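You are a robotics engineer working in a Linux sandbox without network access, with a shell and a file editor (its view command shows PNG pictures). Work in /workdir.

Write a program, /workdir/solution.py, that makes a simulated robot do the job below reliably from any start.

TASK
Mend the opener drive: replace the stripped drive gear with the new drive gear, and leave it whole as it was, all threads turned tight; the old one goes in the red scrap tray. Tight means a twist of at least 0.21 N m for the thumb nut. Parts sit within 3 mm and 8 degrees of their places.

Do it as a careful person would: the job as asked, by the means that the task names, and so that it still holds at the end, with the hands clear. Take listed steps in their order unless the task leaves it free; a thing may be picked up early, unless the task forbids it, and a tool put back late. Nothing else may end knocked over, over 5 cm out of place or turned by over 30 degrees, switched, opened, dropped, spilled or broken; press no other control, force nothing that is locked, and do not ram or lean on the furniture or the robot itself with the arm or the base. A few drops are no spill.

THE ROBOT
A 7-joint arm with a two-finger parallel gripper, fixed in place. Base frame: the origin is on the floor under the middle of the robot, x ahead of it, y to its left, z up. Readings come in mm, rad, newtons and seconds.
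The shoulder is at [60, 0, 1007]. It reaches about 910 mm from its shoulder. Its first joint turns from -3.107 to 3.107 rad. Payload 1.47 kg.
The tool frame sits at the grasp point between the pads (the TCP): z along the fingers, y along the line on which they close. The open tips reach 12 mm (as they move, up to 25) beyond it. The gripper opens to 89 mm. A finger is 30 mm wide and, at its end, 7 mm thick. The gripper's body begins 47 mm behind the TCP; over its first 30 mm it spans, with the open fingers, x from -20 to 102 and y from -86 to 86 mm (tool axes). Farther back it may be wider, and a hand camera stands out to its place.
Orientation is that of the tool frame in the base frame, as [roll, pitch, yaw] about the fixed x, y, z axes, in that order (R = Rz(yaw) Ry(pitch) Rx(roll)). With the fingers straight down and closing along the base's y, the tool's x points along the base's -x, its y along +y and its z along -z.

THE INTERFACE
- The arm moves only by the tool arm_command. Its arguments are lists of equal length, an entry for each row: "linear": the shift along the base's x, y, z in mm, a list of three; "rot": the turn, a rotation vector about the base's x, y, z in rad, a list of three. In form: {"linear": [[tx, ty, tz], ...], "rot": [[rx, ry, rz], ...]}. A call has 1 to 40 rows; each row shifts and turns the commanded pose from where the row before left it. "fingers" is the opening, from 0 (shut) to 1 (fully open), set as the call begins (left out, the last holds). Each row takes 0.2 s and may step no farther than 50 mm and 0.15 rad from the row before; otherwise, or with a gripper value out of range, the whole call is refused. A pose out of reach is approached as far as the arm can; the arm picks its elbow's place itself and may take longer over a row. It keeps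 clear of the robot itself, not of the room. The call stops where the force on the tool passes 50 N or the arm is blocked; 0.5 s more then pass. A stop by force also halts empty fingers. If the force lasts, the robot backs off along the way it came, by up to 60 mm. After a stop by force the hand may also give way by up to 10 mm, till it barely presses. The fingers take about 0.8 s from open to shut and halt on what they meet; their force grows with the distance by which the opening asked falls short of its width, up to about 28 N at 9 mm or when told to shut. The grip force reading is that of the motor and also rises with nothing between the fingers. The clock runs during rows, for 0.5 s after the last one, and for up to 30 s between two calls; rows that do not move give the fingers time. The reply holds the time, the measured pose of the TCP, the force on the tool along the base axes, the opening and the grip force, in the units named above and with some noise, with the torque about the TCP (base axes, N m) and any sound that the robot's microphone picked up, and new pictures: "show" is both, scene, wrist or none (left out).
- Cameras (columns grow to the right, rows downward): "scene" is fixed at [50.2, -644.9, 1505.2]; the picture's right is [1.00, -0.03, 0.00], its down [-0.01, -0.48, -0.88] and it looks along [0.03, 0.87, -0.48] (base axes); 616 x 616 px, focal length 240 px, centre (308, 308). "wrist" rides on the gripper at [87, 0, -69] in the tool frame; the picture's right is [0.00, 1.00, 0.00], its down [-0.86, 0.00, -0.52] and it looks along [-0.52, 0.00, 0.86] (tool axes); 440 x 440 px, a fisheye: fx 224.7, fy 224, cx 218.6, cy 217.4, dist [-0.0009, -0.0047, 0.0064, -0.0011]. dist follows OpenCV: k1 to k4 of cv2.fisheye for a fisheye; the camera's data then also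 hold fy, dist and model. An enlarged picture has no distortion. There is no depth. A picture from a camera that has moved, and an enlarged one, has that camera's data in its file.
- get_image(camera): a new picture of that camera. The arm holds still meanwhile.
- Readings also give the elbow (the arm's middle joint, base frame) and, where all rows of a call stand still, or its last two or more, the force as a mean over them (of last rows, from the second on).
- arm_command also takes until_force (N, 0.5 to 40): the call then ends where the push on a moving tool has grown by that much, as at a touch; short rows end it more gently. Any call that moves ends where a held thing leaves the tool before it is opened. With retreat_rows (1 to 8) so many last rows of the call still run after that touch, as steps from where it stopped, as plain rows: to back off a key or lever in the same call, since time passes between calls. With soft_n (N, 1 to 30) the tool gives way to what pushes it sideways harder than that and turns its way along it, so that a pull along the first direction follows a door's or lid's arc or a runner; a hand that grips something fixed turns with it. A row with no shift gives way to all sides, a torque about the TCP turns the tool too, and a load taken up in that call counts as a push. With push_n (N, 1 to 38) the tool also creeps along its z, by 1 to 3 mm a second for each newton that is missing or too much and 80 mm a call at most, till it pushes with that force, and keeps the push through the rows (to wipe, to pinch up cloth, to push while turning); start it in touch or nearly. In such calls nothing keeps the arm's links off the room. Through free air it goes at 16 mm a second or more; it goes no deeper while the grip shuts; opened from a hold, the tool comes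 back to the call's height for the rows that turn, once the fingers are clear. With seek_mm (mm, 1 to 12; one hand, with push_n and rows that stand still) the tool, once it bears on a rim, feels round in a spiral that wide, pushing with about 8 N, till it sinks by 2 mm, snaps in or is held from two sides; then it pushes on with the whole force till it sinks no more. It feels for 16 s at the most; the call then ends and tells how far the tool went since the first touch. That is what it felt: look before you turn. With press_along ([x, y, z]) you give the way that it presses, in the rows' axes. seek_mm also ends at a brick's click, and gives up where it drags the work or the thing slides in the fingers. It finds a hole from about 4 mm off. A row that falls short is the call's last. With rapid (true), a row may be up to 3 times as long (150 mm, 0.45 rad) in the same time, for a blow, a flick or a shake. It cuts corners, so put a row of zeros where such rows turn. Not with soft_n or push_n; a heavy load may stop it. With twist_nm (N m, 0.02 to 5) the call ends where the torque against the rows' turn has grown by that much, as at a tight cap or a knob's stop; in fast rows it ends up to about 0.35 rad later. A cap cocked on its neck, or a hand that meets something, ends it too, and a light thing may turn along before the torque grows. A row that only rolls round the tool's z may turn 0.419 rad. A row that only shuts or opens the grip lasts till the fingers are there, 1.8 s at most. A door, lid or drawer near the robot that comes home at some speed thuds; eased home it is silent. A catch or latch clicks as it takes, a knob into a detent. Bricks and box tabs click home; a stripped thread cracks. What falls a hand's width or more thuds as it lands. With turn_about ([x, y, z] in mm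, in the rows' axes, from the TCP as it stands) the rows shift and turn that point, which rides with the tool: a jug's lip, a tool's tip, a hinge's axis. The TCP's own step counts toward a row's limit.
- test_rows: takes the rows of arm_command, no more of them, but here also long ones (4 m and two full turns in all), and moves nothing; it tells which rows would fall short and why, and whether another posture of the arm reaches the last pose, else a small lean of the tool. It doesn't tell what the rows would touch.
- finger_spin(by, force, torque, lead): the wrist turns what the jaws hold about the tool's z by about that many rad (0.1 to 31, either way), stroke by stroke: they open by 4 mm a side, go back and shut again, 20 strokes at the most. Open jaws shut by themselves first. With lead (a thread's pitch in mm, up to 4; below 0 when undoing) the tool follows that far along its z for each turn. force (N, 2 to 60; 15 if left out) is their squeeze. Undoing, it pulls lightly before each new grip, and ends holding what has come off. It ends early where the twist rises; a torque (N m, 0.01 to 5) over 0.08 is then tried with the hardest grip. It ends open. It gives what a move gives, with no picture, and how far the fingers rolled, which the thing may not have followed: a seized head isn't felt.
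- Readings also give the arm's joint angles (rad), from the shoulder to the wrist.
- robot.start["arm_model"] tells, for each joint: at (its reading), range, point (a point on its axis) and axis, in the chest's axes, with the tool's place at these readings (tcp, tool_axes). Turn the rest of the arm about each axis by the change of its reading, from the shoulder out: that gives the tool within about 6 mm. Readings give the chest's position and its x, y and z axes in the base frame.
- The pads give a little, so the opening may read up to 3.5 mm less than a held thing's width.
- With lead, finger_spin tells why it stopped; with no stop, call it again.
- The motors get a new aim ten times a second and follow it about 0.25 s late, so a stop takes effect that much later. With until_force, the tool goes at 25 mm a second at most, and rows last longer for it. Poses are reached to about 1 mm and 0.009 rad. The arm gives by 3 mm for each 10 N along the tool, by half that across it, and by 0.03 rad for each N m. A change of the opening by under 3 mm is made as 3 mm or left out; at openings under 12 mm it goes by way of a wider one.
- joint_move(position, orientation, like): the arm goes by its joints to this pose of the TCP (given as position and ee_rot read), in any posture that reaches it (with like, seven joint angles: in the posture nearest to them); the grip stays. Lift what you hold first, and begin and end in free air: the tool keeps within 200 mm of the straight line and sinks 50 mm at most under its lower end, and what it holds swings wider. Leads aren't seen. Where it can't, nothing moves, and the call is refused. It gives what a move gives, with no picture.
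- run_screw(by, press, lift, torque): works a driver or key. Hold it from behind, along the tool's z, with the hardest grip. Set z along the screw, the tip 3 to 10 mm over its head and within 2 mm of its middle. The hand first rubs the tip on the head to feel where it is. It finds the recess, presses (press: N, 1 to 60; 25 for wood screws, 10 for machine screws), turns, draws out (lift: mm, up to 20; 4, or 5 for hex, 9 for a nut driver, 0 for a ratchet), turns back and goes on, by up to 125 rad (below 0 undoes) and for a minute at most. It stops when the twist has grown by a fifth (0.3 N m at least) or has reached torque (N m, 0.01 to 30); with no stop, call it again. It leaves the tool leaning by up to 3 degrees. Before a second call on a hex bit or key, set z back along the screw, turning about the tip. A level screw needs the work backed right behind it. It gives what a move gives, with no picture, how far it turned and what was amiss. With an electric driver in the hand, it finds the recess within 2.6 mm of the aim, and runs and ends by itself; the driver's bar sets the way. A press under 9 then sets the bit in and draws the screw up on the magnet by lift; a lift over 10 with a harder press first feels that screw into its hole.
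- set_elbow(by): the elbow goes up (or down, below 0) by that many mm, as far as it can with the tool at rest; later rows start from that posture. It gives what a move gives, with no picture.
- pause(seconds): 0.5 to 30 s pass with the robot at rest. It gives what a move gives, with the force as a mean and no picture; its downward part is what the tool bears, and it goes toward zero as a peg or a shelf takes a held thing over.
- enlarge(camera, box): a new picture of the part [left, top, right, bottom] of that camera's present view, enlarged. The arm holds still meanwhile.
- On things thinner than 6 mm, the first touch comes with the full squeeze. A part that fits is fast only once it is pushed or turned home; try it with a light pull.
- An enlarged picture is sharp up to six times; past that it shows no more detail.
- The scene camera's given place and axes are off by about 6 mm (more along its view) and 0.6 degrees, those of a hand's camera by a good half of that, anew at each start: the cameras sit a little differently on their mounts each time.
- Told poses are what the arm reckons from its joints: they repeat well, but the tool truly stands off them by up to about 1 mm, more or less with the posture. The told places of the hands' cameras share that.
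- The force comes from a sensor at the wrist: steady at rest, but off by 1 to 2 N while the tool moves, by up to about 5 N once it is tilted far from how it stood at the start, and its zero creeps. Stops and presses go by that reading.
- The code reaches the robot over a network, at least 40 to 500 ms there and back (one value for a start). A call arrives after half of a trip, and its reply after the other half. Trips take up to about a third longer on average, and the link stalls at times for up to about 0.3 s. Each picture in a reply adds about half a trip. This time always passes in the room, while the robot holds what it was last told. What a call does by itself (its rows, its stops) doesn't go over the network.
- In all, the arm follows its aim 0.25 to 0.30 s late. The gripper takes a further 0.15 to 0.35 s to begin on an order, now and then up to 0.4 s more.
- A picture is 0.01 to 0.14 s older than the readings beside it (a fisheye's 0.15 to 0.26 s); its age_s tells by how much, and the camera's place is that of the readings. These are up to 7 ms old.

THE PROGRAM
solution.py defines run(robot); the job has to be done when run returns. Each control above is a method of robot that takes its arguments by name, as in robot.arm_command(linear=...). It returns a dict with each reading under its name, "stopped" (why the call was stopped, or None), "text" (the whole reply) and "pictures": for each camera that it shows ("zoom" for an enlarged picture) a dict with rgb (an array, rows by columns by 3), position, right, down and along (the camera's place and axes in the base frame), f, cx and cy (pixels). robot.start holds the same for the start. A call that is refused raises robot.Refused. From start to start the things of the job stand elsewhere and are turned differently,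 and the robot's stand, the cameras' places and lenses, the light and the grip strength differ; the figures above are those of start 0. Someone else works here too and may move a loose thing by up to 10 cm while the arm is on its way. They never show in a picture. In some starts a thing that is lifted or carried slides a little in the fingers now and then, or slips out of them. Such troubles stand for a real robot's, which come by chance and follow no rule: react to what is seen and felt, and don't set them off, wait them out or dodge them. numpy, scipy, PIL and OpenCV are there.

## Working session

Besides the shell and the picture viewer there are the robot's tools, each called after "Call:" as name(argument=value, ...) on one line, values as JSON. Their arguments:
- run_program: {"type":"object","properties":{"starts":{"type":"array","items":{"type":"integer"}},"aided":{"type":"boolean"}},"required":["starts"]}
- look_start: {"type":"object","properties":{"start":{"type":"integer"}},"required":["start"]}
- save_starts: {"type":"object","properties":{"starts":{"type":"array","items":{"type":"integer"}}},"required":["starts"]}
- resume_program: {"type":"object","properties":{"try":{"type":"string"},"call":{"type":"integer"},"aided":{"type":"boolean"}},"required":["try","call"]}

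Start 0 reads:
time_s: 0.0
position: [365.1, 322.3, 1099.8]
ee_rot: [-3.141, 0.0, -3.141]
force: [-0.1, -0.1, 0.0]
torque: [0.02, -0.01, 0.0]
grip_width: 88.8
finger_force: 0.0
joint angles: [0.803, -0.112, 0.01, 1.784, 0.002, 1.47, -2.33]
elbow: [72.9, 14.2, 1304.0]
chest position: [-0.0, 0.0, 1006.9]
chest axes: [[1.0, 0.0, 0.0], [0.0, 1.0, 0.0], [0.0, 0.0, 1.0]]
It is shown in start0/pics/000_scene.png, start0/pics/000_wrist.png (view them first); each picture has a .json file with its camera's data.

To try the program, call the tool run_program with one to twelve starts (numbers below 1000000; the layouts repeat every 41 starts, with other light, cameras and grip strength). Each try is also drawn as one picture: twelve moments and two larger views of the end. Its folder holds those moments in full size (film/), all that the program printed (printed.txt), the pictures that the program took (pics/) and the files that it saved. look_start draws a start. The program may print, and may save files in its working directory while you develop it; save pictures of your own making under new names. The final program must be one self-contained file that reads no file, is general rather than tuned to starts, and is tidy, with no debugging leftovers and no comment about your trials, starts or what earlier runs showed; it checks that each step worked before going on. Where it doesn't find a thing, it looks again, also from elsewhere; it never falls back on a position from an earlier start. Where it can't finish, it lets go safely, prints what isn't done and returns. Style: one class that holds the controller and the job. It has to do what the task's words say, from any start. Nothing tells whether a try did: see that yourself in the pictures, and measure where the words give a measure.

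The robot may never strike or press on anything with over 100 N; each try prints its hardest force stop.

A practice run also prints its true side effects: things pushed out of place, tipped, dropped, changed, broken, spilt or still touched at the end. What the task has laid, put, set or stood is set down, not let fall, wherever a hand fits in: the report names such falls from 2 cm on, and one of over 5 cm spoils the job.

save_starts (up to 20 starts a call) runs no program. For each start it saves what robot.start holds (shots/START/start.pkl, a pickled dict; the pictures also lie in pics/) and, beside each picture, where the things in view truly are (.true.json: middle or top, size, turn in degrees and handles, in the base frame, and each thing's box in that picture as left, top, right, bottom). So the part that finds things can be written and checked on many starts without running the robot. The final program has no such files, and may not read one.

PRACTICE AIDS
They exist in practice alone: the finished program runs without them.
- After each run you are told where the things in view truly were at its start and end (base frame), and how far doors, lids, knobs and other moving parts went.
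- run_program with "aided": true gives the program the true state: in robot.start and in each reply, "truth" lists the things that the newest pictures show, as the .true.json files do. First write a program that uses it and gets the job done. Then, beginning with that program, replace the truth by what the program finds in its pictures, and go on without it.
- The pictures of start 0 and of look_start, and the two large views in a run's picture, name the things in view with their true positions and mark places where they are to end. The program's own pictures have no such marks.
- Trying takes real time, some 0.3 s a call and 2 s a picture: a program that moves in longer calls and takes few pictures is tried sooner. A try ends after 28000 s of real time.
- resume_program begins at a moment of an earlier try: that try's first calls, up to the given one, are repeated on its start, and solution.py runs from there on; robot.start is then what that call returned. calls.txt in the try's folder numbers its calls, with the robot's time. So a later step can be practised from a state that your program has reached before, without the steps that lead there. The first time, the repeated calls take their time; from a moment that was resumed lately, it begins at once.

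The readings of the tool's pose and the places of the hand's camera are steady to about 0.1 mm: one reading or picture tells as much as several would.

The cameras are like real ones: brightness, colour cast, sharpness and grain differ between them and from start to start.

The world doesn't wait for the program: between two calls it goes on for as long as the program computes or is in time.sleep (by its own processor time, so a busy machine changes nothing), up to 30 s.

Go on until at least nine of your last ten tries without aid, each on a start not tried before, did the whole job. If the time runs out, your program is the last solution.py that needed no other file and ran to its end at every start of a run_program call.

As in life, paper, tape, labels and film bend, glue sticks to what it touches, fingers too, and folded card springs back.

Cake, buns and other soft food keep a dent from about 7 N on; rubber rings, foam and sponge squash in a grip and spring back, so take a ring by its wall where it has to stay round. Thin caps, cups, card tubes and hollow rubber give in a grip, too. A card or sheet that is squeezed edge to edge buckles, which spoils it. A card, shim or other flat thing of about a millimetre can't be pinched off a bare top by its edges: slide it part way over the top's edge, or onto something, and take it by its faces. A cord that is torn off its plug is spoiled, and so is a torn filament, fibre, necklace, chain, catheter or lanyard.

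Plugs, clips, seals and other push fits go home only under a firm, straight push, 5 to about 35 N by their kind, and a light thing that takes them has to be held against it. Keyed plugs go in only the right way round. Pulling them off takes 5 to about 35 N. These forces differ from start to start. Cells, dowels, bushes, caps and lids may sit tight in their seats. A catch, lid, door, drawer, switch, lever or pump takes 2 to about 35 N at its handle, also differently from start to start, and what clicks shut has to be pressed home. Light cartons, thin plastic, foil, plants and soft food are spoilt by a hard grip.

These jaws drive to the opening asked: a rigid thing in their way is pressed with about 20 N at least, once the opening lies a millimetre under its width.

```bash
cd /workdir; ls -laR . | head -50; cat start0/pics/*.json; nproc; python3 -c "import cv2, scipy, numpy; print(cv2.__version__, scipy.__version__, numpy.__version__)"
```

```text
.:
total 16
drwxr-xr-x  4 agent agent 4096 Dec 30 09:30 .
drwxr-xr-x 22 root  root  4096 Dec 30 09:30 ..
drwxr-xr-x  2 agent agent 4096 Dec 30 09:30 pics
drwxr-xr-x  3 agent agent 4096 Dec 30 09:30 start0

./pics:
total 8
drwxr-xr-x 2 agent agent 4096 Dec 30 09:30 .
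drwxr-xr-x 4 agent agent 4096 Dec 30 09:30 ..

./start0:
total 12
drwxr-xr-x 3 agent agent 4096 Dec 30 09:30 .
drwxr-xr-x 4 agent agent 4096 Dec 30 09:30 ..
drwxr-xr-x 2 agent agent 4096 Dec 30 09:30 pics

./start0/pics:
total 812
drwxr-xr-x 2 agent agent   4096 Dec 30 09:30 .
drwxr-xr-x 3 agent agent   4096 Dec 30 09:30 ..
-rw-r--r-- 1 agent agent    195 Jan  1  1970 000_scene.json
-rw-r--r-- 1 agent agent 543443 Jan  1  1970 000_scene.png
-rw-r--r-- 1 agent agent    268 Jan  1  1970 000_wrist.json
-rw-r--r-- 1 agent agent 267390 Jan  1  1970 000_wrist.png
{"position": [50.2, -644.9, 1505.2], "right": [0.9995, -0.0308, 0.0], "down": [-0.0149, -0.4834, -0.8753], "along": [0.027, 0.8749, -0.4836], "f": 239.6, "cx": 308.0, "cy": 308.0, "age_s": 0.096}{"position": [278.5, 322.6, 1169.9], "right": [0.0021, 1.0, 0.0], "down": [0.8562, -0.0018, 0.5167], "along": [0.5167, -0.001, -0.8562], "f": 224.7, "cx": 218.6, "cy": 217.4, "fy": 224.0, "dist": [-0.0009, -0.0047, 0.0064, -0.0011], "model": "fisheye", "age_s": 0.224}2
4.12.0 1.16.1 2.3.5
```

View /workdir/start0/pics/000_scene.png

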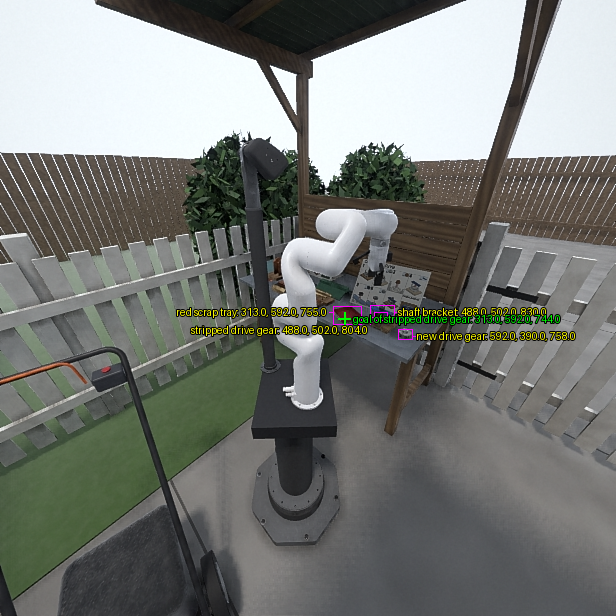

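View /workdir/start0/pics/000_wrist.png

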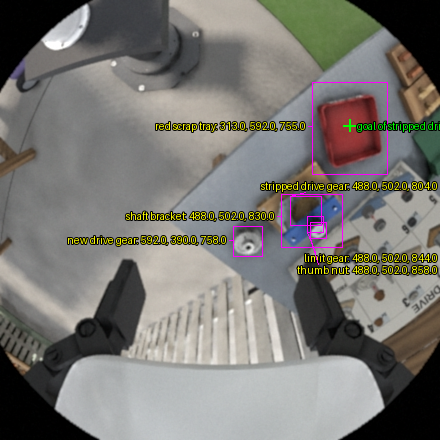

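Call:
save_starts(starts=[0,1,2,3,4,5,6,7,8,9,10,11,12,13,14,15,16,17,18,19])

```text
shots/0: start.pkl, pics/000_scene.true.json, pics/000_wrist.true.json
shots/1: start.pkl, pics/000_scene.true.json, pics/000_wrist.true.json
shots/2: start.pkl, pics/000_scene.true.json, pics/000_wrist.true.json
shots/3: start.pkl, pics/000_scene.true.json, pics/000_wrist.true.json
shots/4: start.pkl, pics/000_scene.true.json, pics/000_wrist.true.json
shots/5: start.pkl, pics/000_scene.true.json, pics/000_wrist.true.json
shots/6: start.pkl, pics/000_scene.true.json, pics/000_wrist.true.json
shots/7: start.pkl, pics/000_scene.true.json, pics/000_wrist.true.json
shots/8: start.pkl, pics/000_scene.true.json, pics/000_wrist.true.json
shots/9: start.pkl, pics/000_scene.true.json, pics/000_wrist.true.json
shots/10: start.pkl, pics/000_scene.true.json, pics/000_wrist.true.json
shots/11: start.pkl, pics/000_scene.true.json, pics/000_wrist.true.json
shots/12: start.pkl, pics/000_scene.true.json, pics/000_wrist.true.json
shots/13: start.pkl, pics/000_scene.true.json, pics/000_wrist.true.json
shots/14: start.pkl, pics/000_scene.true.json, pics/000_wrist.true.json
shots/15: start.pkl, pics/000_scene.true.json, pics/000_wrist.true.json
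shots/16: start.pkl, pics/000_scene.true.json, pics/000_wrist.true.json
shots/17: start.pkl, pics/000_scene.true.json, pics/000_wrist.true.json
shots/18: start.pkl, pics/000_scene.true.json, pics/000_wrist.true.json
shots/19: start.pkl, pics/000_scene.true.json, pics/000_wrist.true.json
```

Call:
look_start(start=1)

```text
time_s: 0.0
position: [398.0, 16.7, 1118.2]
ee_rot: [3.142, -0.002, -3.14]
force: [0.1, -0.2, 0.0]
torque: [0.03, 0.02, 0.0]
grip_width: 88.8
finger_force: 0.1
joint angles: [1.358, -0.82, -0.777, 1.997, -0.55, 1.766, -2.492]
elbow: [55.9, -191.9, 1233.9]
chest position: [0.2, -0.2, 1007.1]
chest axes: [[1.0, 0.0004, 0.0], [-0.0004, 1.0, 0.0], [0.0, 0.0, 1.0]]
pictures: runs/002_start1/pics/000_scene.png, runs/002_start1/pics/000_wrist.png
```

```bash
cd /workdir; ls shots/0 shots/0/pics; cat shots/0/pics/000_wrist.true.json; echo; cat shots/0/pics/000_scene.true.json; echo; python3 -c "
import pickle
d=pickle.load(open('shots/0/start.pkl','rb'))
for k,v in d.items():
    if k!='pictures': print(k,v)
print({k:{a:(b if a!='rgb' else b.shape) for a,b in v.items()} for k,v in d['pictures'].items()})
"
```

```text
shots/0:
pics
start.pkl

shots/0/pics:
000_scene.json
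000_scene.png
000_scene.true.json
000_wrist.json
000_wrist.png
000_wrist.true.json
{"time_s": 0.0, "things": [{"name": "new drive gear", "centre": [592.0, 390.0, 758.0], "size": [68.0, 68.0, 36.0], "yaw": -156.0, "tilt": 0, "foot_top_z": [740.0, 776.0], "box": [233, 226, 262, 256]}, {"name": "shaft bracket", "centre": [488.0, 502.0, 830.0], "size": [126.0, 36.0, 10.0], "yaw": -45.0, "tilt": 0, "foot_top_z": [825.0, 835.0], "box": [281, 194, 342, 247]}, {"name": "limit gear", "centre": [488.0, 502.0, 844.0], "size": [32.0, 32.0, 16.0], "yaw": -45.0, "tilt": 0, "foot_top_z": [836.0, 852.0], "box": [307, 216, 323, 232]}, {"name": "thumb nut", "centre": [488.0, 502.0, 858.0], "size": [30.0, 30.0, 12.0], "yaw": -45.0, "tilt": 0, "foot_top_z": [852.0, 864.0], "box": [310, 222, 326, 238]}, {"name": "stripped drive gear", "centre": [488.0, 502.0, 804.0], "size": [68.0, 68.0, 36.0], "yaw": -45.0, "tilt": 0, "foot_top_z": [786.0, 822.0], "box": [290, 196, 321, 225]}, {"name": "scrap", "top": [313.0, 592.0, 744.0], "size": [124.0, 124.0], "yaw": -68.0}, {"name": "red scrap tray", "centre": [313.0, 592.0, 755.0], "size": [130.0, 130.0, 30.0], "yaw": -68.0, "tilt": 0, "foot_top_z": [740.0, 770.0], "box": [312, 82, 387, 174]}]}
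{"time_s": 0.0, "things": [{"name": "new drive gear", "centre": [592.0, 390.0, 758.0], "size": [68.0, 68.0, 36.0], "yaw": -156.0, "tilt": 0, "foot_top_z": [740.0, 776.0], "box": [398, 329, 412, 339]}, {"name": "shaft bracket", "centre": [488.0, 502.0, 830.0], "size": [126.0, 36.0, 10.0], "yaw": -45.0, "tilt": 0, "foot_top_z": [825.0, 835.0], "box": [370, 305, 394, 317]}, {"name": "limit gear", "centre": [488.0, 502.0, 844.0], "size": [32.0, 32.0, 16.0], "yaw": -45.0, "tilt": 0, "foot_top_z": [836.0, 852.0]}, {"name": "thumb nut", "centre": [488.0, 502.0, 858.0], "size": [30.0, 30.0, 12.0], "yaw": -45.0, "tilt": 0, "foot_top_z": [852.0, 864.0]}, {"name": "stripped drive gear", "centre": [488.0, 502.0, 804.0], "size": [68.0, 68.0, 36.0], "yaw": -45.0, "tilt": 0, "foot_top_z": [786.0, 822.0], "box": [374, 312, 387, 320]}, {"name": "scrap", "top": [313.0, 592.0, 744.0], "size": [124.0, 124.0], "yaw": -68.0}, {"name": "red scrap tray", "centre": [313.0, 592.0, 755.0], "size": [130.0, 130.0, 30.0], "yaw": -68.0, "tilt": 0, "foot_top_z": [740.0, 770.0], "box": [333, 306, 361, 324]}]}
stopped None
text time_s: 0.0
position: [365.1, 322.3, 1099.8]
ee_rot: [-3.141, 0.0, -3.141]
force: [-0.1, -0.1, 0.0]
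torque: [0.02, -0.01, 0.0]
grip_width: 88.8
finger_force: 0.0
joint angles: [0.803, -0.112, 0.01, 1.784, 0.002, 1.47, -2.33]
elbow: [72.9, 14.2, 1304.0]
chest position: [-0.0, 0.0, 1006.9]
chest axes: [[1.0, 0.0, 0.0], [0.0, 1.0, 0.0], [0.0, 0.0, 1.0]]
time_s 0.0
position [365.1, 322.3, 1099.8]
ee_rot [-3.141, 0.0, -3.141]
force [-0.1, -0.1, 0.0]
torque [0.02, -0.01, 0.0]
grip_width 88.8
finger_force 0.0
joint angles [0.803, -0.112, 0.01, 1.784, 0.002, 1.47, -2.33]
elbow [72.9, 14.2, 1304.0]
chest position [-0.0, 0.0, 1006.9]
chest axes [[1.0, 0.0, 0.0], [0.0, 1.0, 0.0], [0.0, 0.0, 1.0]]
arm_model {'at': [0.80198, -0.11222, 0.01012, 1.78425, 0.00105, 1.46992, -2.32914], 'range': [[-3.05433, 3.05433], [-2.02458, 2.05949], [-3.05433, 3.05433], [-0.05236, 3.15905], [-3.05433, 3.05433], [-1.65806, 3.10669], [-3.05433, 3.05433]], 'point': [[60.0, 0.0, 0.0], [60.0, 0.0, 0.0], [37.2, -23.6, 291.2], [73.1, 14.3, 297.0], [312.9, 267.3, 339.5], [312.9, 267.3, 339.5], [365.2, 322.4, 242.5]], 'axis': [[0.0, 0.0, 1.0], [-0.7188, 0.6952, 0.0], [-0.0779, -0.0805, 0.9937], [-0.7257, 0.688, -0.0011], [0.6846, 0.7219, -0.101], [-0.7256, 0.6881, 0.0], [-0.0001, -0.0002, -1.0]], 'slides': [False, False, False, False, False, False, False], 'tcp': [365.1, 322.4, 92.7], 'tool_axes': [[-1.0, 0.0004, 0.0001], [0.0004, 1.0, -0.0002], [-0.0001, -0.0002, -1.0]]}
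{'scene': {'position': array([  50.2, -644.9, 1505.2]), 'right': array([ 0.9995, -0.0308,  0.    ]), 'down': array([-0.0149, -0.4834, -0.8753]), 'along': array([ 0.027 ,  0.8749, -0.4836]), 'f': 239.6, 'cx': 308.0, 'cy': 308.0, 'age_s': 0.096, 'rgb': (616, 616, 3)}, 'wrist': {'position': array([ 278.5,  322.6, 1169.9]), 'right': array([0.0021, 1.    , 0.    ]), 'down': array([ 0.8562, -0.0018,  0.5167]), 'along': array([ 0.5167, -0.001 , -0.8562]), 'f': 224.7, 'cx': 218.6, 'cy': 217.4, 'fy': 224.0, 'dist': array([-0.0009, -0.0047,  0.0064, -0.0011]), 'model': 'fisheye', 'age_s': 0.224, 'rgb': (440, 440, 3)}}
```

View /workdir/runs/002_start1/pics/000_wrist.png

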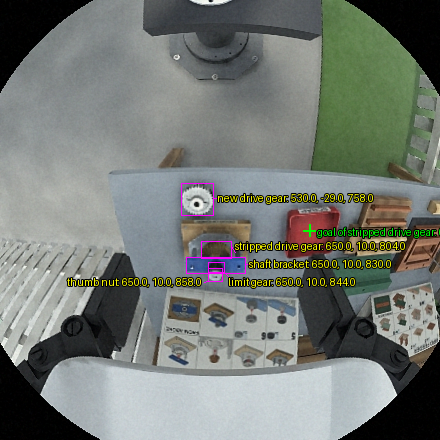

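View /workdir/runs/002_start1/pics/000_scene.png

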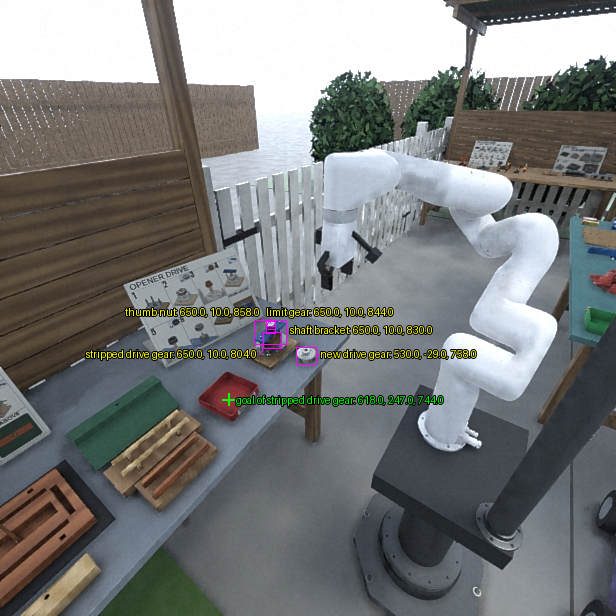

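Call:
save_starts(starts=[20,21,22,23,24,25,26,27,28,29,30])

```text
shots/20: start.pkl, pics/000_scene.true.json, pics/000_wrist.true.json
shots/21: start.pkl, pics/000_scene.true.json, pics/000_wrist.true.json
shots/22: start.pkl, pics/000_scene.true.json, pics/000_wrist.true.json
shots/23: start.pkl, pics/000_scene.true.json, pics/000_wrist.true.json
shots/24: start.pkl, pics/000_scene.true.json, pics/000_wrist.true.json
shots/25: start.pkl, pics/000_scene.true.json, pics/000_wrist.true.json
shots/26: start.pkl, pics/000_scene.true.json, pics/000_wrist.true.json
shots/27: start.pkl, pics/000_scene.true.json, pics/000_wrist.true.json
shots/28: start.pkl, pics/000_scene.true.json, pics/000_wrist.true.json
shots/29: start.pkl, pics/000_scene.true.json, pics/000_wrist.true.json
shots/30: start.pkl, pics/000_scene.true.json, pics/000_wrist.true.json
```

```bash
cd /workdir; cat > tab.py <<'E'
import json,pickle,glob,numpy as np
for s in sorted(int(p.split('/')[1]) for p in glob.glob('shots/*')):
    d=pickle.load(open(f'shots/{s}/start.pkl','rb'))
    T={}
    for c in ('scene','wrist'):
        for t in json.load(open(f'shots/{s}/pics/000_{c}.true.json'))['things']: T[t['name']]=t
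    print(s,d['position'],d['ee_rot'],d['chest position'],d['arm_model']['point'][0], 'f',d['pictures']['wrist']['f'], d['pictures']['scene']['f'])
    for n,t in T.items():
        if n!='scrap':print('    ',n,t.get('centre'),t['size'],t['yaw'],t.get('foot_top_z'))
E
python3 tab.py | head -150
```

```text
0 [365.1, 322.3, 1099.8] [-3.141, 0.0, -3.141] [-0.0, 0.0, 1006.9] [60.0, 0.0, 0.0] f 224.7 239.6
     new drive gear [592.0, 390.0, 758.0] [68.0, 68.0, 36.0] -156.0 [740.0, 776.0]
     shaft bracket [488.0, 502.0, 830.0] [126.0, 36.0, 10.0] -45.0 [825.0, 835.0]
     limit gear [488.0, 502.0, 844.0] [32.0, 32.0, 16.0] -45.0 [836.0, 852.0]
     thumb nut [488.0, 502.0, 858.0] [30.0, 30.0, 12.0] -45.0 [852.0, 864.0]
     stripped drive gear [488.0, 502.0, 804.0] [68.0, 68.0, 36.0] -45.0 [786.0, 822.0]
     red scrap tray [313.0, 592.0, 755.0] [130.0, 130.0, 30.0] -68.0 [740.0, 770.0]
1 [398.0, 16.7, 1118.2] [3.142, -0.002, -3.14] [0.2, -0.2, 1007.1] [60.0, 0.0, 0.0] f 224.7 316.9
     new drive gear [530.0, -29.0, 758.0] [68.0, 68.0, 36.0] 78.0 [740.0, 776.0]
     shaft bracket [650.0, 10.0, 830.0] [126.0, 36.0, 10.0] -90.0 [825.0, 835.0]
     limit gear [650.0, 10.0, 844.0] [32.0, 32.0, 16.0] -90.0 [836.0, 852.0]
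     thumb nut [650.0, 10.0, 858.0] [30.0, 30.0, 12.0] -90.0 [852.0, 864.0]
     stripped drive gear [650.0, 10.0, 804.0] [68.0, 68.0, 36.0] -90.0 [786.0, 822.0]
2 [103.8, 363.7, 1062.4] [3.14, 0.0, 3.138] [-0.1, -0.1, 1007.0] [60.0, 0.0, 0.0] f 224.7 231.3
     new drive gear [510.0, 308.0, 758.0] [68.0, 68.0, 36.0] -130.0 [740.0, 776.0]
     shaft bracket [417.0, 431.0, 830.0] [126.0, 36.0, 10.0] -45.0 [825.0, 835.0]
     limit gear [417.0, 431.0, 844.0] [32.0, 32.0, 16.0] -45.0 [836.0, 852.0]
     thumb nut [417.0, 431.0, 858.0] [30.0, 30.0, 12.0] -45.0 [852.0, 864.0]
     stripped drive gear [417.0, 431.0, 804.0] [68.0, 68.0, 36.0] -45.0 [786.0, 822.0]
     red scrap tray [266.0, 560.0, 755.0] [130.0, 130.0, 30.0] -19.0 [740.0, 770.0]
     seed fence [6.0, 678.0, 763.0] [150.0, 10.0, 36.0] -45.0 [745.0, 781.0]
3 [368.7, 101.9, 1150.6] [3.141, 0.0, 3.141] [-0.1, -0.1, 1006.9] [60.0, 0.0, 0.0] f 224.7 278.7
     new drive gear [480.0, 197.0, 758.0] [68.0, 68.0, 36.0] 42.0 [740.0, 776.0]
     shaft bracket [417.0, 361.0, 830.0] [126.0, 36.0, 10.0] -45.0 [825.0, 835.0]
     limit gear [417.0, 361.0, 844.0] [32.0, 32.0, 16.0] -45.0 [836.0, 852.0]
     thumb nut [417.0, 361.0, 858.0] [30.0, 30.0, 12.0] -45.0 [852.0, 864.0]
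     stripped drive gear [417.0, 361.0, 804.0] [68.0, 68.0, 36.0] -45.0 [786.0, 822.0]
4 [302.1, 372.9, 1103.5] [3.142, 0.0, -3.142] [-0.1, -0.0, 1006.9] [60.0, 0.0, 0.0] f 224.7 273.3
     new drive gear [505.0, 230.0, 758.0] [68.0, 68.0, 36.0] -52.0 [740.0, 776.0]
     shaft bracket [453.0, 396.0, 830.0] [126.0, 36.0, 10.0] -45.0 [825.0, 835.0]
     limit gear [453.0, 396.0, 844.0] [32.0, 32.0, 16.0] -45.0 [836.0, 852.0]
     thumb nut [453.0, 396.0, 858.0] [30.0, 30.0, 12.0] -45.0 [852.0, 864.0]
     stripped drive gear [453.0, 396.0, 804.0] [68.0, 68.0, 36.0] -45.0 [786.0, 822.0]
     red scrap tray [322.0, 544.0, 755.0] [130.0, 130.0, 30.0] -17.0 [740.0, 770.0]
5 [378.9, 99.3, 1064.6] [-3.141, 0.0, -3.142] [0.1, 0.1, 1007.0] [60.0, 0.0, 0.0] f 224.7 236.5
     new drive gear [587.0, 347.0, 758.0] [68.0, 68.0, 36.0] -128.0 [740.0, 776.0]
     shaft bracket [417.0, 431.0, 830.0] [126.0, 36.0, 10.0] -45.0 [825.0, 835.0]
     limit gear [417.0, 431.0, 844.0] [32.0, 32.0, 16.0] -45.0 [836.0, 852.0]
     thumb nut [417.0, 431.0, 858.0] [30.0, 30.0, 12.0] -45.0 [852.0, 864.0]
     stripped drive gear [417.0, 431.0, 804.0] [68.0, 68.0, 36.0] -45.0 [786.0, 822.0]
6 [385.2, 282.1, 1097.5] [-3.142, 0.0, -3.141] [0.0, 0.0, 1007.0] [60.0, 0.0, 0.0] f 224.7 312.6
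     new drive gear [635.0, 415.0, 758.0] [68.0, 68.0, 36.0] -11.0 [740.0, 776.0]
     shaft bracket [488.0, 502.0, 830.0] [126.0, 36.0, 10.0] -45.0 [825.0, 835.0]
     limit gear [488.0, 502.0, 844.0] [32.0, 32.0, 16.0] -45.0 [836.0, 852.0]
     thumb nut [488.0, 502.0, 858.0] [30.0, 30.0, 12.0] -45.0 [852.0, 864.0]
     stripped drive gear [488.0, 502.0, 804.0] [68.0, 68.0, 36.0] -45.0 [786.0, 822.0]
7 [56.0, 499.3, 1085.3] [-3.14, 0.002, 3.14] [-0.1, 0.0, 1006.9] [60.0, 0.0, 0.0] f 224.7 227.6
     new drive gear [462.0, 333.0, 758.0] [68.0, 68.0, 36.0] 1.0 [740.0, 776.0]
     shaft bracket [382.0, 467.0, 830.0] [126.0, 36.0, 10.0] -45.0 [825.0, 835.0]
     limit gear [382.0, 467.0, 844.0] [32.0, 32.0, 16.0] -45.0 [836.0, 852.0]
     thumb nut [382.0, 467.0, 858.0] [30.0, 30.0, 12.0] -45.0 [852.0, 864.0]
     stripped drive gear [382.0, 467.0, 804.0] [68.0, 68.0, 36.0] -45.0 [786.0, 822.0]
     red scrap tray [225.0, 585.0, 755.0] [130.0, 130.0, 30.0] -46.0 [740.0, 770.0]
     seed fence [1.0, 743.0, 763.0] [150.0, 10.0, 36.0] -45.0 [745.0, 781.0]
     feeder perch [64.0, 806.0, 771.0] [180.0, 12.0, 52.0] -45.0 [745.0, 797.0]
8 [-89.7, 418.5, 1051.0] [-3.142, 0.0, 3.142] [0.0, -0.1, 1006.7] [60.0, 0.0, 0.0] f 224.7 282.2
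     new drive gear [429.0, 368.0, 758.0] [68.0, 68.0, 36.0] 37.0 [740.0, 776.0]
     shaft bracket [346.0, 502.0, 830.0] [126.0, 36.0, 10.0] -45.0 [825.0, 835.0]
     limit gear [346.0, 502.0, 844.0] [32.0, 32.0, 16.0] -45.0 [836.0, 852.0]
     thumb nut [346.0, 502.0, 858.0] [30.0, 30.0, 12.0] -45.0 [852.0, 864.0]
     stripped drive gear [346.0, 502.0, 804.0] [68.0, 68.0, 36.0] -45.0 [786.0, 822.0]
     seed fence [-64.0, 749.0, 763.0] [150.0, 10.0, 36.0] -45.0 [745.0, 781.0]
9 [218.3, 326.7, 1090.9] [3.141, 0.0, 3.141] [0.1, 0.1, 1006.9] [60.0, 0.0, 0.0] f 224.7 236.9
     new drive gear [432.0, 359.0, 758.0] [68.0, 68.0, 36.0] -92.0 [740.0, 776.0]
     shaft bracket [346.0, 502.0, 830.0] [126.0, 36.0, 10.0] -45.0 [825.0, 835.0]
     limit gear [346.0, 502.0, 844.0] [32.0, 32.0, 16.0] -45.0 [836.0, 852.0]
     thumb nut [346.0, 502.0, 858.0] [30.0, 30.0, 12.0] -45.0 [852.0, 864.0]
     stripped drive gear [346.0, 502.0, 804.0] [68.0, 68.0, 36.0] -45.0 [786.0, 822.0]
10 [347.3, 143.8, 1042.9] [3.141, 0.0, -3.141] [-0.1, 0.1, 1006.9] [60.0, 0.0, 0.0] f 224.7 293.0
     new drive gear [581.0, 419.0, 758.0] [68.0, 68.0, 36.0] 144.0 [740.0, 776.0]
     shaft bracket [453.0, 537.0, 830.0] [126.0, 36.0, 10.0] -45.0 [825.0, 835.0]
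     limit gear [453.0, 537.0, 844.0] [32.0, 32.0, 16.0] -45.0 [836.0, 852.0]
     thumb nut [453.0, 537.0, 858.0] [30.0, 30.0, 12.0] -45.0 [852.0, 864.0]
     stripped drive gear [453.0, 537.0, 804.0] [68.0, 68.0, 36.0] -45.0 [786.0, 822.0]
11 [246.3, 471.8, 1054.1] [3.141, 0.0, -3.141] [0.2, -0.2, 1007.1] [60.0, 0.0, 0.0] f 224.7 274.9
     new drive gear [524.0, 443.0, 758.0] [68.0, 68.0, 36.0] -73.0 [740.0, 776.0]
     shaft bracket [417.0, 573.0, 830.0] [126.0, 36.0, 10.0] -45.0 [825.0, 835.0]
     limit gear [417.0, 573.0, 844.0] [32.0, 32.0, 16.0] -45.0 [836.0, 852.0]
     thumb nut [417.0, 573.0, 858.0] [30.0, 30.0, 12.0] -45.0 [852.0, 864.0]
     stripped drive gear [417.0, 573.0, 804.0] [68.0, 68.0, 36.0] -45.0 [786.0, 822.0]
     red scrap tray [209.0, 693.0, 755.0] [130.0, 130.0, 30.0] -46.0 [740.0, 770.0]
     leaflet [552.0, 703.0, 873.0] [420.0, 193.0, 265.0] -45.0 [740.0, 1005.0]
12 [408.2, 344.2, 1041.5] [3.141, 0.0, -3.142] [-0.1, -0.1, 1007.0] [60.0, 0.0, 0.0] f 224.7 277.9
     new drive gear [598.0, 491.0, 758.0] [68.0, 68.0, 36.0] -69.0 [740.0, 776.0]
     shaft bracket [417.0, 502.0, 830.0] [126.0, 36.0, 10.0] -45.0 [825.0, 835.0]
     limit gear [417.0, 502.0, 844.0] [32.0, 32.0, 16.0] -45.0 [836.0, 852.0]
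     thumb nut [417.0, 502.0, 858.0] [30.0, 30.0, 12.0] -45.0 [852.0, 864.0]
     stripped drive gear [417.0, 502.0, 804.0] [68.0, 68.0, 36.0] -45.0 [786.0, 822.0]
     red scrap tray [223.0, 589.0, 755.0] [130.0, 130.0, 30.0] -50.0 [740.0, 770.0]
13 [-2.5, 414.5, 1112.7] [-3.141, 0.0, 3.142] [-0.1, -0.0, 1006.8] [60.0, 0.0, 0.0] f 224.7 206.4
     new drive gear [478.0, 417.0, 758.0] [68.0, 68.0, 36.0] 62.0 [740.0, 776.0]
     shaft bracket [346.0, 502.0, 830.0] [126.0, 36.0, 10.0] -45.0 [825.0, 835.0]
     limit gear [346.0, 502.0, 844.0] [32.0, 32.0, 16.0] -45.0 [836.0, 852.0]
     thumb nut [346.0, 502.0, 858.0] [30.0, 30.0, 12.0] -45.0 [852.0, 864.0]
     stripped drive gear [346.0, 502.0, 804.0] [68.0, 68.0, 36.0] -45.0 [786.0, 822.0]
14 [377.9, 103.0, 1142.2] [3.142, 0.0, 3.14] [-0.1, -0.0, 1006.9] [60.0, 0.0, 0.0] f 224.7 206.4
     new drive gear [565.0, 423.0, 758.0] [68.0, 68.0, 36.0] -25.0 [740.0, 776.0]
     shaft bracket [417.0, 502.0, 830.0] [126.0, 36.0, 10.0] -45.0 [825.0, 835.0]
     limit gear [417.0, 502.0, 844.0] [32.0, 32.0, 16.0] -45.0 [836.0, 852.0]
     thumb nut [417.0, 502.0, 858.0] [30.0, 30.0, 12.0] -45.0 [852.0, 864.0]
     stripped drive gear [417.0, 502.0, 804.0] [68.0, 68.0, 36.0] -45.0 [786.0, 822.0]
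15 [457.3, -243.4, 1100.9] [3.14, 0.002, -3.141] [-0.1, -0.1, 1007.2] [60.0, 0.0, 0.0] f 224.7 252.8
     new drive gear [539.0, -145.0, 758.0] [68.0, 68.0, 36.0] 8.0 [740.0, 776.0]
     shaft bracket [650.0, -40.0, 830.0] [126.0, 36.0, 10.0] -90.0 [825.0, 835.0]
     limit gear [650.0, -40.0, 844.0] [32.0, 32.0, 16.0] -90.0 [836.0, 852.0]
     thumb nut [650.0, -40.0, 858.0] [30.0, 30.0, 12.0] -90.0 [852.0, 864.0]
     stripped drive gear [650.0, -40.0, 804.0] [68.0, 68.0, 36.0] -90.0 [786.0, 822.0]
16 [377.9, 267.5, 1089.3] [3.14, 0.0, -3.14] [-0.1, -0.2, 1007.1] [60.0, 0.0, 0.0] f 224.7 257.4
     new drive gear [456.0, 223.0, 758.0] [68.0, 68.0, 36.0] 157.0 [740.0, 776.0]
     shaft bracket [382.0, 396.0, 830.0] [126.0, 36.0, 10.0] -45.0 [825.0, 835.0]
     limit gear [382.0, 396.0, 844.0] [32.0, 32.0, 16.0] -45.0 [836.0, 852.0]
     thumb nut [382.0, 396.0, 858.0] [30.0, 30.0, 12.0] -45.0 [852.0, 864.0]
     stripped drive gear [382.0, 396.0, 804.0] [68.0, 68.0, 36.0] -45.0 [786.0, 822.0]
     red scrap tray [250.0, 504.0, 755.0] [130.0, 130.0, 30.0] -34.0 [740.0, 770.0]
17 [21.0, 492.0, 1131.9] [-3.141, 0.0, -3.141] [0.1, -0.2, 1007.0] [60.0, 0.0, 0.0] f 224.7 231.4
     new drive gear [483.0, 555.0, 758.0] [68.0, 68.0, 36.0] -137.0 [740.0, 776.0]
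     shaft bracket [417.0, 431.0, 830.0] [126.0, 36.0, 10.0] -45.0 [825.0, 835.0]
     limit gear [417.0, 431.0, 844.0] [32.0, 32.0, 16.0] -45.0 [836.0, 852.0]
     thumb nut [417.0, 431.0, 858.0] [30.0, 30.0, 12.0] -45.0 [852.0, 864.0]
     stripped drive gear [417.0, 431.0, 804.0] [68.0, 68.0, 36.0] -45.0 [786.0, 822.0]
     seed fence [36.0, 708.0, 763.0] [150.0, 10.0, 36.0] -45.0 [745.0, 781.0]
     feeder perch [69.0, 741.0, 771.0] [180.0, 12.0, 52.0] -45.0 [745.0, 797.0]
18 [460.3, -50.0, 1055.3] [3.138, 0.0, -3.141] [0.0, -0.1, 1006.9] [60.0, 0.0, 0.0] f 224.7 307.4
     new drive gear [558.0, -92.0, 758.0] [68.0, 68.0, 36.0] -54.0 [740.0, 776.0]
     shaft bracket [600.0, 60.0, 830.0] [126.0, 36.0, 10.0] -90.0 [825.0, 835.0]
     limit gear [600.0, 60.0, 844.0] [32.0, 32.0, 16.0] -90.0 [836.0, 852.0]
     thumb nut [600.0, 60.0, 858.0] [30.0, 30.0, 12.0] -90.0 [852.0, 864.0]
     stripped drive gear [600.0, 60.0, 804.0] [68.0, 68.0, 36.0] -90.0 [786.0, 822.0]
19 [228.9, 462.8, 1126.8] [-3.14, 0.002, -3.142] [-0.1, -0.1, 1006.8] [60.0, 0.0, 0.0] f 224.7 234.1
     new drive gear [553.0, 450.0, 758.0] [68.0, 68.0, 36.0] -59.0 [740.0, 776.0]
     shaft bracket [453.0, 537.0, 830.0] [126.0, 36.0, 10.0] -45.0 [825.0, 835.0]
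     limit gear [453.0, 537.0, 844.0] [32.0, 32.0, 16.0] -45.0 [836.0, 852.0]
     thumb nut [453.0, 537.0, 858.0] [30.0, 30.0, 12.0] -45.0 [852.0, 864.0]
     stripped drive gear [453.0, 537.0, 804.0] [68.0, 68.0, 36.0] -45.0 [786.0, 822.0]
     red scrap tray [267.0, 595.0, 755.0] [130.0, 130.0, 30.0] -43.0 [740.0, 770.0]
20 [372.3, 176.4, 1103.9] [3.14, -0.002, 3.141] [0.0, 0.3, 1007.1] [60.0, 0.0, 0.0] f 224.7 270.5
     new drive gear [601.0, 22.0, 758.0] [68.0, 68.0, 36.0] 42.0 [740.0, 776.0]
     shaft bracket [700.0, 60.0, 830.0] [126.0, 36.0, 10.0] -90.0 [825.0, 835.0]
     limit gear [700.0, 60.0, 844.0] [32.0, 32.0, 16.0] -90.0 [836.0, 852.0]
     thumb nut [700.0, 60.0, 858.0] [30.0, 30.0, 12.0] -90.0 [852.0, 864.0]
     stripped drive gear [700.0, 60.0, 804.0] [68.0, 68.0, 36.0] -90.0 [786.0, 822.0]
21 [403.1, 278.0, 1118.8] [-3.142, 0.0, -3.141] [0.0, 0.0, 1007.1] [60.0, 0.0, 0.0] f 224.7 244.6
     new drive gear [583.0, 42.0, 758.0] [68.0, 68.0, 36.0] 11.0 [740.0, 776.0]
     shaft bracket [700.0, 60.0, 830.0] [126.0, 36.0, 10.0] -90.0 [825.0, 835.0]
     thumb nut [700.0, 60.0, 858.0] [30.0, 30.0, 12.0] -90.0 [852.0, 864.0]
     stripped drive gear [700.0, 60.0, 804.0] [68.0, 68.0, 36.0] -90.0 [786.0, 822.0]
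     red scrap tray [627.0, 276.0, 755.0] [130.0, 130.0, 30.0] -80.0 [740.0, 770.0]
22 [379.4, 265.0, 1069.3] [3.141, 0.0, -3.141] [0.1, -0.1, 1007.0] [60.0, 0.0, 0.0] f 224.7 241.9
     new drive gear [414.0, 276.0, 758.0] [68.0, 68.0, 36.0] 83.0 [740.0, 776.0]
     shaft bracket [382.0, 467.0, 830.0] [126.0, 36.0, 10.0] -45.0 [825.0, 835.0]
```

```bash
cd /workdir; python3 tab.py | tail -65; cat > common.py <<'E'
import numpy as np, cv2, pickle
from scipy.spatial.transform import Rotation as Rot

def tool_R(heading, pitch=0.0):
    # heading: direction (rad) in which the camera looks (tool -x); pitch leans the fingers toward the heading
    return (Rot.from_euler('z', heading) * Rot.from_euler('y', -pitch) * Rot.from_euler('xyz', [np.pi, 0, np.pi])).as_matrix()

class X:
    def __init__(s, robot):
        s.r = robot; s.last = robot.start; s.n = 0; s.log = []
    def pose(s):
        return np.array(s.last['position']), Rot.from_euler('xyz', s.last['ee_rot']).as_matrix()
    def say(s, tag=''):
        l = s.last
        print(tag, 't', l['time_s'], 'p', l['position'], 'r', l['ee_rot'], 'F', l['force'], 'T', l['torque'], 'w', l['grip_width'], 'ff', l['finger_force'], 'stop', l['stopped'])
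    def go(s, p, R=None, step=30, **kw):
        p0, R0 = s.pose()
        if R is None: R = R0
        d = np.array(p, float) - p0
        w = Rot.from_matrix(R @ R0.T).as_rotvec()
        n = int(max(1, np.ceil(np.linalg.norm(d) / step), np.ceil(np.linalg.norm(w) / 0.13)))
        n = min(n, 40)
        s.last = s.r.arm_command(linear=[(d / n).tolist()] * n + [[0,0,0]]*(n<39), rot=[(w / n).tolist()] * n+ [[0,0,0]]*(n<39), **kw)
        s.say('go')
        return s.last
    def grip(s, mm, n=5):
        s.last = s.r.arm_command(linear=[[0,0,0]]*n, rot=[[0,0,0]]*n, fingers=float(np.clip(mm/89,0,1)))
        s.say('grip')
    def snap(s, name, box=None):
        r = s.r.get_image(camera='wrist') if box is None else s.r.enlarge(camera='wrist', box=box)
        p = list(r['pictures'].values())[0]
        pickle.dump((p, s.last['position'], s.last['ee_rot'], r.get('truth')), open(name + '.pkl', 'wb'))
        cv2.imwrite(name + '.png', p['rgb'][:, :, ::-1])
        return p
    def look(s, name, P, half):
        p = s.snap(name + '_full')
        u = project(p, np.array([P], float))[0]
        return s.snap(name, [int(u[0]-half), int(u[1]-half), int(u[0]+half), int(u[1]+half)])

def project(c, P):
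    d = np.asarray(P, float) - c['position']
    x, y, z = d @ c['right'], d @ c['down'], d @ c['along']
    if c.get('model') == 'fisheye':
        r = np.hypot(x, y) + 1e-9; th = np.arctan2(r, z); k = c['dist']
        td = th * (1 + k[0]*th**2 + k[1]*th**4 + k[2]*th**6 + k[3]*th**8)
        return np.stack([c['cx'] + c['f']*td*x/r, c['cy'] + c['fy']*td*y/r], -1)
    return np.stack([c['cx'] + c['f']*x/z, c['cy'] + c.get('fy', c['f'])*y/z], -1)
E
cat common.py > solution.py; cat >> solution.py <<'E'

def run(robot):
    x = X(robot)
    print(robot.start.get('truth'))
    x.go([620, 10, 1080], tool_R(0, 0.5))
    p = x.snap('board_full')
    x.snap('board', [80, 80, 360, 360])
    x.snap('board_l', [80, 100, 230, 250])
    x.snap('board_r', [210, 100, 360, 250])
    x.go([620, 10, 920], tool_R(0, 0.0))
    x.look('d1', [650, 10, 820], 90)
    x.go([560, 10, 880], tool_R(0, 0.6))
    x.look('d2', [650, 10, 810], 90)
    x.go([540, -29, 830], tool_R(0, 0.0))
    x.look('g1', [530, -29, 760], 70)
    x.go([560, -29, 950], tool_R(0, 0.0))
    x.go([650, -60, 920], tool_R(np.pi/2, 0.3))
    x.look('d3', [650, 10, 810], 90)
E
```

```text
21 [403.1, 278.0, 1118.8] [-3.142, 0.0, -3.141] [0.0, 0.0, 1007.1] [60.0, 0.0, 0.0] f 224.7 244.6
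     new drive gear [583.0, 42.0, 758.0] [68.0, 68.0, 36.0] 11.0 [740.0, 776.0]
     shaft bracket [700.0, 60.0, 830.0] [126.0, 36.0, 10.0] -90.0 [825.0, 835.0]
     thumb nut [700.0, 60.0, 858.0] [30.0, 30.0, 12.0] -90.0 [852.0, 864.0]
     stripped drive gear [700.0, 60.0, 804.0] [68.0, 68.0, 36.0] -90.0 [786.0, 822.0]
     red scrap tray [627.0, 276.0, 755.0] [130.0, 130.0, 30.0] -80.0 [740.0, 770.0]
22 [379.4, 265.0, 1069.3] [3.141, 0.0, -3.141] [0.1, -0.1, 1007.0] [60.0, 0.0, 0.0] f 224.7 241.9
     new drive gear [414.0, 276.0, 758.0] [68.0, 68.0, 36.0] 83.0 [740.0, 776.0]
     shaft bracket [382.0, 467.0, 830.0] [126.0, 36.0, 10.0] -45.0 [825.0, 835.0]
     limit gear [382.0, 467.0, 844.0] [32.0, 32.0, 16.0] -45.0 [836.0, 852.0]
     thumb nut [382.0, 467.0, 858.0] [30.0, 30.0, 12.0] -45.0 [852.0, 864.0]
     stripped drive gear [382.0, 467.0, 804.0] [68.0, 68.0, 36.0] -45.0 [786.0, 822.0]
23 [-83.7, 509.7, 1048.5] [-3.141, 0.002, -3.14] [-0.0, 0.1, 1006.9] [60.0, 0.0, 0.0] f 224.7 249.1
     new drive gear [573.0, 486.0, 758.0] [68.0, 68.0, 36.0] -7.0 [740.0, 776.0]
     shaft bracket [417.0, 573.0, 830.0] [126.0, 36.0, 10.0] -45.0 [825.0, 835.0]
     limit gear [417.0, 573.0, 844.0] [32.0, 32.0, 16.0] -45.0 [836.0, 852.0]
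     thumb nut [417.0, 573.0, 858.0] [30.0, 30.0, 12.0] -45.0 [852.0, 864.0]
     stripped drive gear [417.0, 573.0, 804.0] [68.0, 68.0, 36.0] -45.0 [786.0, 822.0]
     seed fence [6.0, 820.0, 763.0] [150.0, 10.0, 36.0] -45.0 [745.0, 781.0]
24 [282.1, 341.7, 1092.8] [3.141, 0.002, -3.142] [-0.1, 0.1, 1007.0] [60.0, 0.0, 0.0] f 224.7 269.0
     new drive gear [636.0, -11.0, 758.0] [68.0, 68.0, 36.0] 38.0 [740.0, 776.0]
     shaft bracket [700.0, 160.0, 830.0] [126.0, 36.0, 10.0] -90.0 [825.0, 835.0]
     limit gear [700.0, 160.0, 844.0] [32.0, 32.0, 16.0] -90.0 [836.0, 852.0]
     thumb nut [700.0, 160.0, 858.0] [30.0, 30.0, 12.0] -90.0 [852.0, 864.0]
     stripped drive gear [700.0, 160.0, 804.0] [68.0, 68.0, 36.0] -90.0 [786.0, 822.0]
25 [262.6, 442.7, 1043.4] [-3.141, 0.0, 3.141] [-0.1, -0.0, 1006.9] [60.0, 0.0, 0.0] f 224.7 230.5
     new drive gear [508.0, 330.0, 758.0] [68.0, 68.0, 36.0] -103.0 [740.0, 776.0]
     shaft bracket [453.0, 467.0, 830.0] [126.0, 36.0, 10.0] -45.0 [825.0, 835.0]
     limit gear [453.0, 467.0, 844.0] [32.0, 32.0, 16.0] -45.0 [836.0, 852.0]
     thumb nut [453.0, 467.0, 858.0] [30.0, 30.0, 12.0] -45.0 [852.0, 864.0]
     stripped drive gear [453.0, 467.0, 804.0] [68.0, 68.0, 36.0] -45.0 [786.0, 822.0]
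     red scrap tray [309.0, 602.0, 755.0] [130.0, 130.0, 30.0] -37.0 [740.0, 770.0]
     seed fence [42.0, 713.0, 763.0] [150.0, 10.0, 36.0] -45.0 [745.0, 781.0]
26 [388.4, 35.6, 1061.5] [-3.142, 0.0, 3.14] [-0.0, 0.1, 1006.9] [60.0, 0.0, 0.0] f 224.7 314.3
     new drive gear [577.0, 295.0, 758.0] [68.0, 68.0, 36.0] 81.0 [740.0, 776.0]
     shaft bracket [417.0, 361.0, 830.0] [126.0, 36.0, 10.0] -45.0 [825.0, 835.0]
     limit gear [417.0, 361.0, 844.0] [32.0, 32.0, 16.0] -45.0 [836.0, 852.0]
     thumb nut [417.0, 361.0, 858.0] [30.0, 30.0, 12.0] -45.0 [852.0, 864.0]
     stripped drive gear [417.0, 361.0, 804.0] [68.0, 68.0, 36.0] -45.0 [786.0, 822.0]
27 [208.6, 427.3, 1092.5] [3.141, 0.0, 3.141] [0.2, -0.0, 1006.9] [60.0, 0.0, 0.0] f 224.7 244.0
     new drive gear [347.0, 421.0, 758.0] [68.0, 68.0, 36.0] -57.0 [740.0, 776.0]
     shaft bracket [382.0, 537.0, 830.0] [126.0, 36.0, 10.0] -45.0 [825.0, 835.0]
     limit gear [382.0, 537.0, 844.0] [32.0, 32.0, 16.0] -45.0 [836.0, 852.0]
     thumb nut [382.0, 537.0, 858.0] [30.0, 30.0, 12.0] -45.0 [852.0, 864.0]
     stripped drive gear [382.0, 537.0, 804.0] [68.0, 68.0, 36.0] -45.0 [786.0, 822.0]
     red scrap tray [178.0, 641.0, 755.0] [130.0, 130.0, 30.0] -74.0 [740.0, 770.0]
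28 [131.0, 417.9, 1064.6] [3.141, 0.0, 3.14] [-0.1, -0.0, 1007.0] [60.0, 0.0, 0.0] f 224.7 299.0
     new drive gear [389.0, 277.0, 758.0] [68.0, 68.0, 36.0] 126.0 [740.0, 776.0]
     shaft bracket [311.0, 467.0, 830.0] [126.0, 36.0, 10.0] -45.0 [825.0, 835.0]
     limit gear [311.0, 467.0, 844.0] [32.0, 32.0, 16.0] -45.0 [836.0, 852.0]
     thumb nut [311.0, 467.0, 858.0] [30.0, 30.0, 12.0] -45.0 [852.0, 864.0]
     stripped drive gear [311.0, 467.0, 804.0] [68.0, 68.0, 36.0] -45.0 [786.0, 822.0]
     red scrap tray [170.0, 637.0, 755.0] [130.0, 130.0, 30.0] -18.0 [740.0, 770.0]
29 [401.5, 352.6, 1050.1] [-3.141, 0.0, -3.141] [0.0, -0.1, 1006.9] [60.0, 0.0, 0.0] f 224.7 239.9
     new drive gear [370.0, 397.0, 758.0] [68.0, 68.0, 36.0] -162.0 [740.0, 776.0]
     shaft bracket [311.0, 537.0, 830.0] [126.0, 36.0, 10.0] -45.0 [825.0, 835.0]
     limit gear [311.0, 537.0, 844.0] [32.0, 32.0, 16.0] -45.0 [836.0, 852.0]
     thumb nut [311.0, 537.0, 858.0] [30.0, 30.0, 12.0] -45.0 [852.0, 864.0]
     stripped drive gear [311.0, 537.0, 804.0] [68.0, 68.0, 36.0] -45.0 [786.0, 822.0]
30 [371.9, 356.0, 1093.1] [-3.141, 0.0, 3.141] [0.0, -0.1, 1007.1] [60.0, 0.0, 0.0] f 224.7 311.0
     new drive gear [327.0, 301.0, 758.0] [68.0, 68.0, 36.0] -174.0 [740.0, 776.0]
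     shaft bracket [346.0, 431.0, 830.0] [126.0, 36.0, 10.0] -45.0 [825.0, 835.0]
     limit gear [346.0, 431.0, 844.0] [32.0, 32.0, 16.0] -45.0 [836.0, 852.0]
     thumb nut [346.0, 431.0, 858.0] [30.0, 30.0, 12.0] -45.0 [852.0, 864.0]
     stripped drive gear [346.0, 431.0, 804.0] [68.0, 68.0, 36.0] -45.0 [786.0, 822.0]
```

Call:
run_program(starts=[1], aided=true)

```text
start 1: the program ran to its end; ended at 13 s after 18 calls; force stops 0; side effects: none; picture: runs/004_start1/film.png
truly, at the start (base frame, mm): new drive gear middle [530.0, -29.0, 758.0], turned 78.0 degrees; shaft bracket middle [650.0, 10.0, 830.0], turned -90.0 degrees; limit gear middle [650.0, 10.0, 844.0], turned -90.0 degrees; thumb nut middle [650.0, 10.0, 858.0], turned -90.0 degrees; stripped drive gear middle [650.0, 10.0, 804.0], turned -90.0 degrees; scrap top [618.0, 247.0, 744.0], turned -84.0 degrees
truly, at the end (base frame, mm): new drive gear middle [530.0, -29.0, 758.0], turned 78.0 degrees; shaft bracket middle [650.0, 10.0, 830.0], turned -90.0 degrees; limit gear middle [650.0, 10.0, 844.0], turned -90.0 degrees; thumb nut middle [650.0, 10.0, 858.0], turned -90.0 degrees; stripped drive gear middle [650.0, 10.0, 804.0], turned -90.0 degrees; scrap top [618.0, 247.0, 744.0], turned -84.0 degrees; red scrap tray middle [618.0, 247.0, 755.0], turned -84.0 degrees; leaflet middle [949.0, 56.0, 873.0], turned -100.0 degrees
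[{'name': 'new drive gear', 'centre': [530.0, -29.0, 758.0], 'size': [68.0, 68.0, 36.0], 'yaw': 78.0, 'tilt': 0, 'foot_top_z': [740.0, 776.0]}, {'name': 'shaft bracket', 'centre': [650.0, 10.0, 830.0], 'size': [126.0, 36.0, 10.0], 'yaw': -90.0, 'tilt': 0, 'foot_top_z': [825.0, 835.0]}, {'name': 'limit gear', 'centre': [650.0, 10.0, 844.0], 'size': [32.0, 32.0, 16.0], 'yaw': -90.0, 'tilt': 0, 'foot_top_z': [836.0, 852.0]}, {'name': 'thumb nut', 'centre': [650.0, 10.0, 858.0], 'size': [30.0, 30.0, 12.0], 'yaw': -90.0, 'tilt': 0, 'foot_top_z': [852.0, 864.0]}, {'name': 'stripped drive gear', 'centre': [650.0, 10.0, 804.0], 'size': [68.0, 68.0, 36.0], 'yaw': -90.0, 'tilt': 0, 'foot_top_z': [786.0, 822.0]}, {'name': 'scrap', 'top': [618.0, 247.0, 744.0], 'size': [124.0, 124.0], 'yaw': -84.0}]
go t 2.4 p [620.8, 10.7, 1080.3] r [3.14, 0.501, 3.138] F [-0.1, 0.0, -0.2] T [0.0, -0.02, 0.01] w 88.8 ff 0.1 stop None
go t 4.9 p [619.7, 9.4, 919.6] r [-3.14, 0.0, -3.14] F [0.0, -0.1, -0.5] T [0.01, 0.0, 0.0] w 88.8 ff 0.0 stop None
go t 7.0 p [559.9, 9.9, 880.5] r [3.135, 0.6, 3.138] F [0.0, -0.1, 0.0] T [0.01, 0.01, 0.01] w 88.8 ff 0.1 stop None
go t 9.1 p [540.8, -29.5, 830.2] r [3.138, 0.003, -3.138] F [-0.3, 0.1, -0.1] T [-0.02, -0.04, 0.0] w 88.8 ff 0.2 stop None
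go t 11.2 p [559.7, -28.4, 950.3] r [-3.138, -0.002, -3.137] F [-0.1, 0.0, -0.2] T [0.0, -0.01, -0.01] w 88.8 ff 0.0 stop None
go t 13.0 p [594.6, -41.1, 937.6] r [3.084, 0.113, -2.539] F [-0.5, -0.2, 0.4] T [0.02, -0.07, -0.01] w 88.8 ff 0.0 stop None
```

```bash
cd /workdir; ls runs/004_start1 runs/004_start1/*/; cat runs/004_start1/calls.txt | cut -c1-300
```

```text
runs/004_start1:
board.pkl
board.png
board_full.pkl
board_full.png
board_l.pkl
board_l.png
board_r.pkl
board_r.png
calls.txt
d1.pkl
d1.png
d1_full.pkl
d1_full.png
d2.pkl
d2.png
d2_full.pkl
d2_full.png
d3.pkl
d3.png
d3_full.pkl
d3_full.png
film
film.png
g1.pkl
g1.png
g1_full.pkl
g1_full.png
pics
printed.txt
solution.py

runs/004_start1/film/:
00_0s.png
01_0s.png
02_5s.png
03_5s.png
04_5s.png
05_5s.png
06_11s.png
07_11s.png
08_11s.png
09_11s.png
10_13s.png
11_13s.png

runs/004_start1/pics/:
000_scene.json
000_scene.png
000_wrist.json
000_wrist.png
002_wrist.json
002_wrist.png
003_zoom.json
003_zoom.png
004_zoom.json
004_zoom.png
005_zoom.json
005_zoom.png
007_wrist.json
007_wrist.png
009_zoom.json
009_zoom.png
011_wrist.json
011_wrist.png
012_zoom.json
012_zoom.png
014_wrist.json
014_wrist.png
015_zoom.json
015_zoom.png
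019_wrist.json
019_wrist.png
020_zoom.json
020_zoom.png
1 2.4 s arm_command
2 2.5 s get_image
3 2.6 s enlarge
4 2.8 s enlarge
5 2.9 s enlarge
6 4.9 s arm_command
7 5.0 s get_image
8 5.1 s enlarge
9 7.0 s arm_command
10 7.1 s get_image
11 7.2 s enlarge
12 9.1 s arm_command
13 9.2 s get_image
14 9.3 s enlarge
15 11.2 s arm_command
16 13.0 s arm_command
17 13.1 s get_image
18 13.2 s enlarge
```

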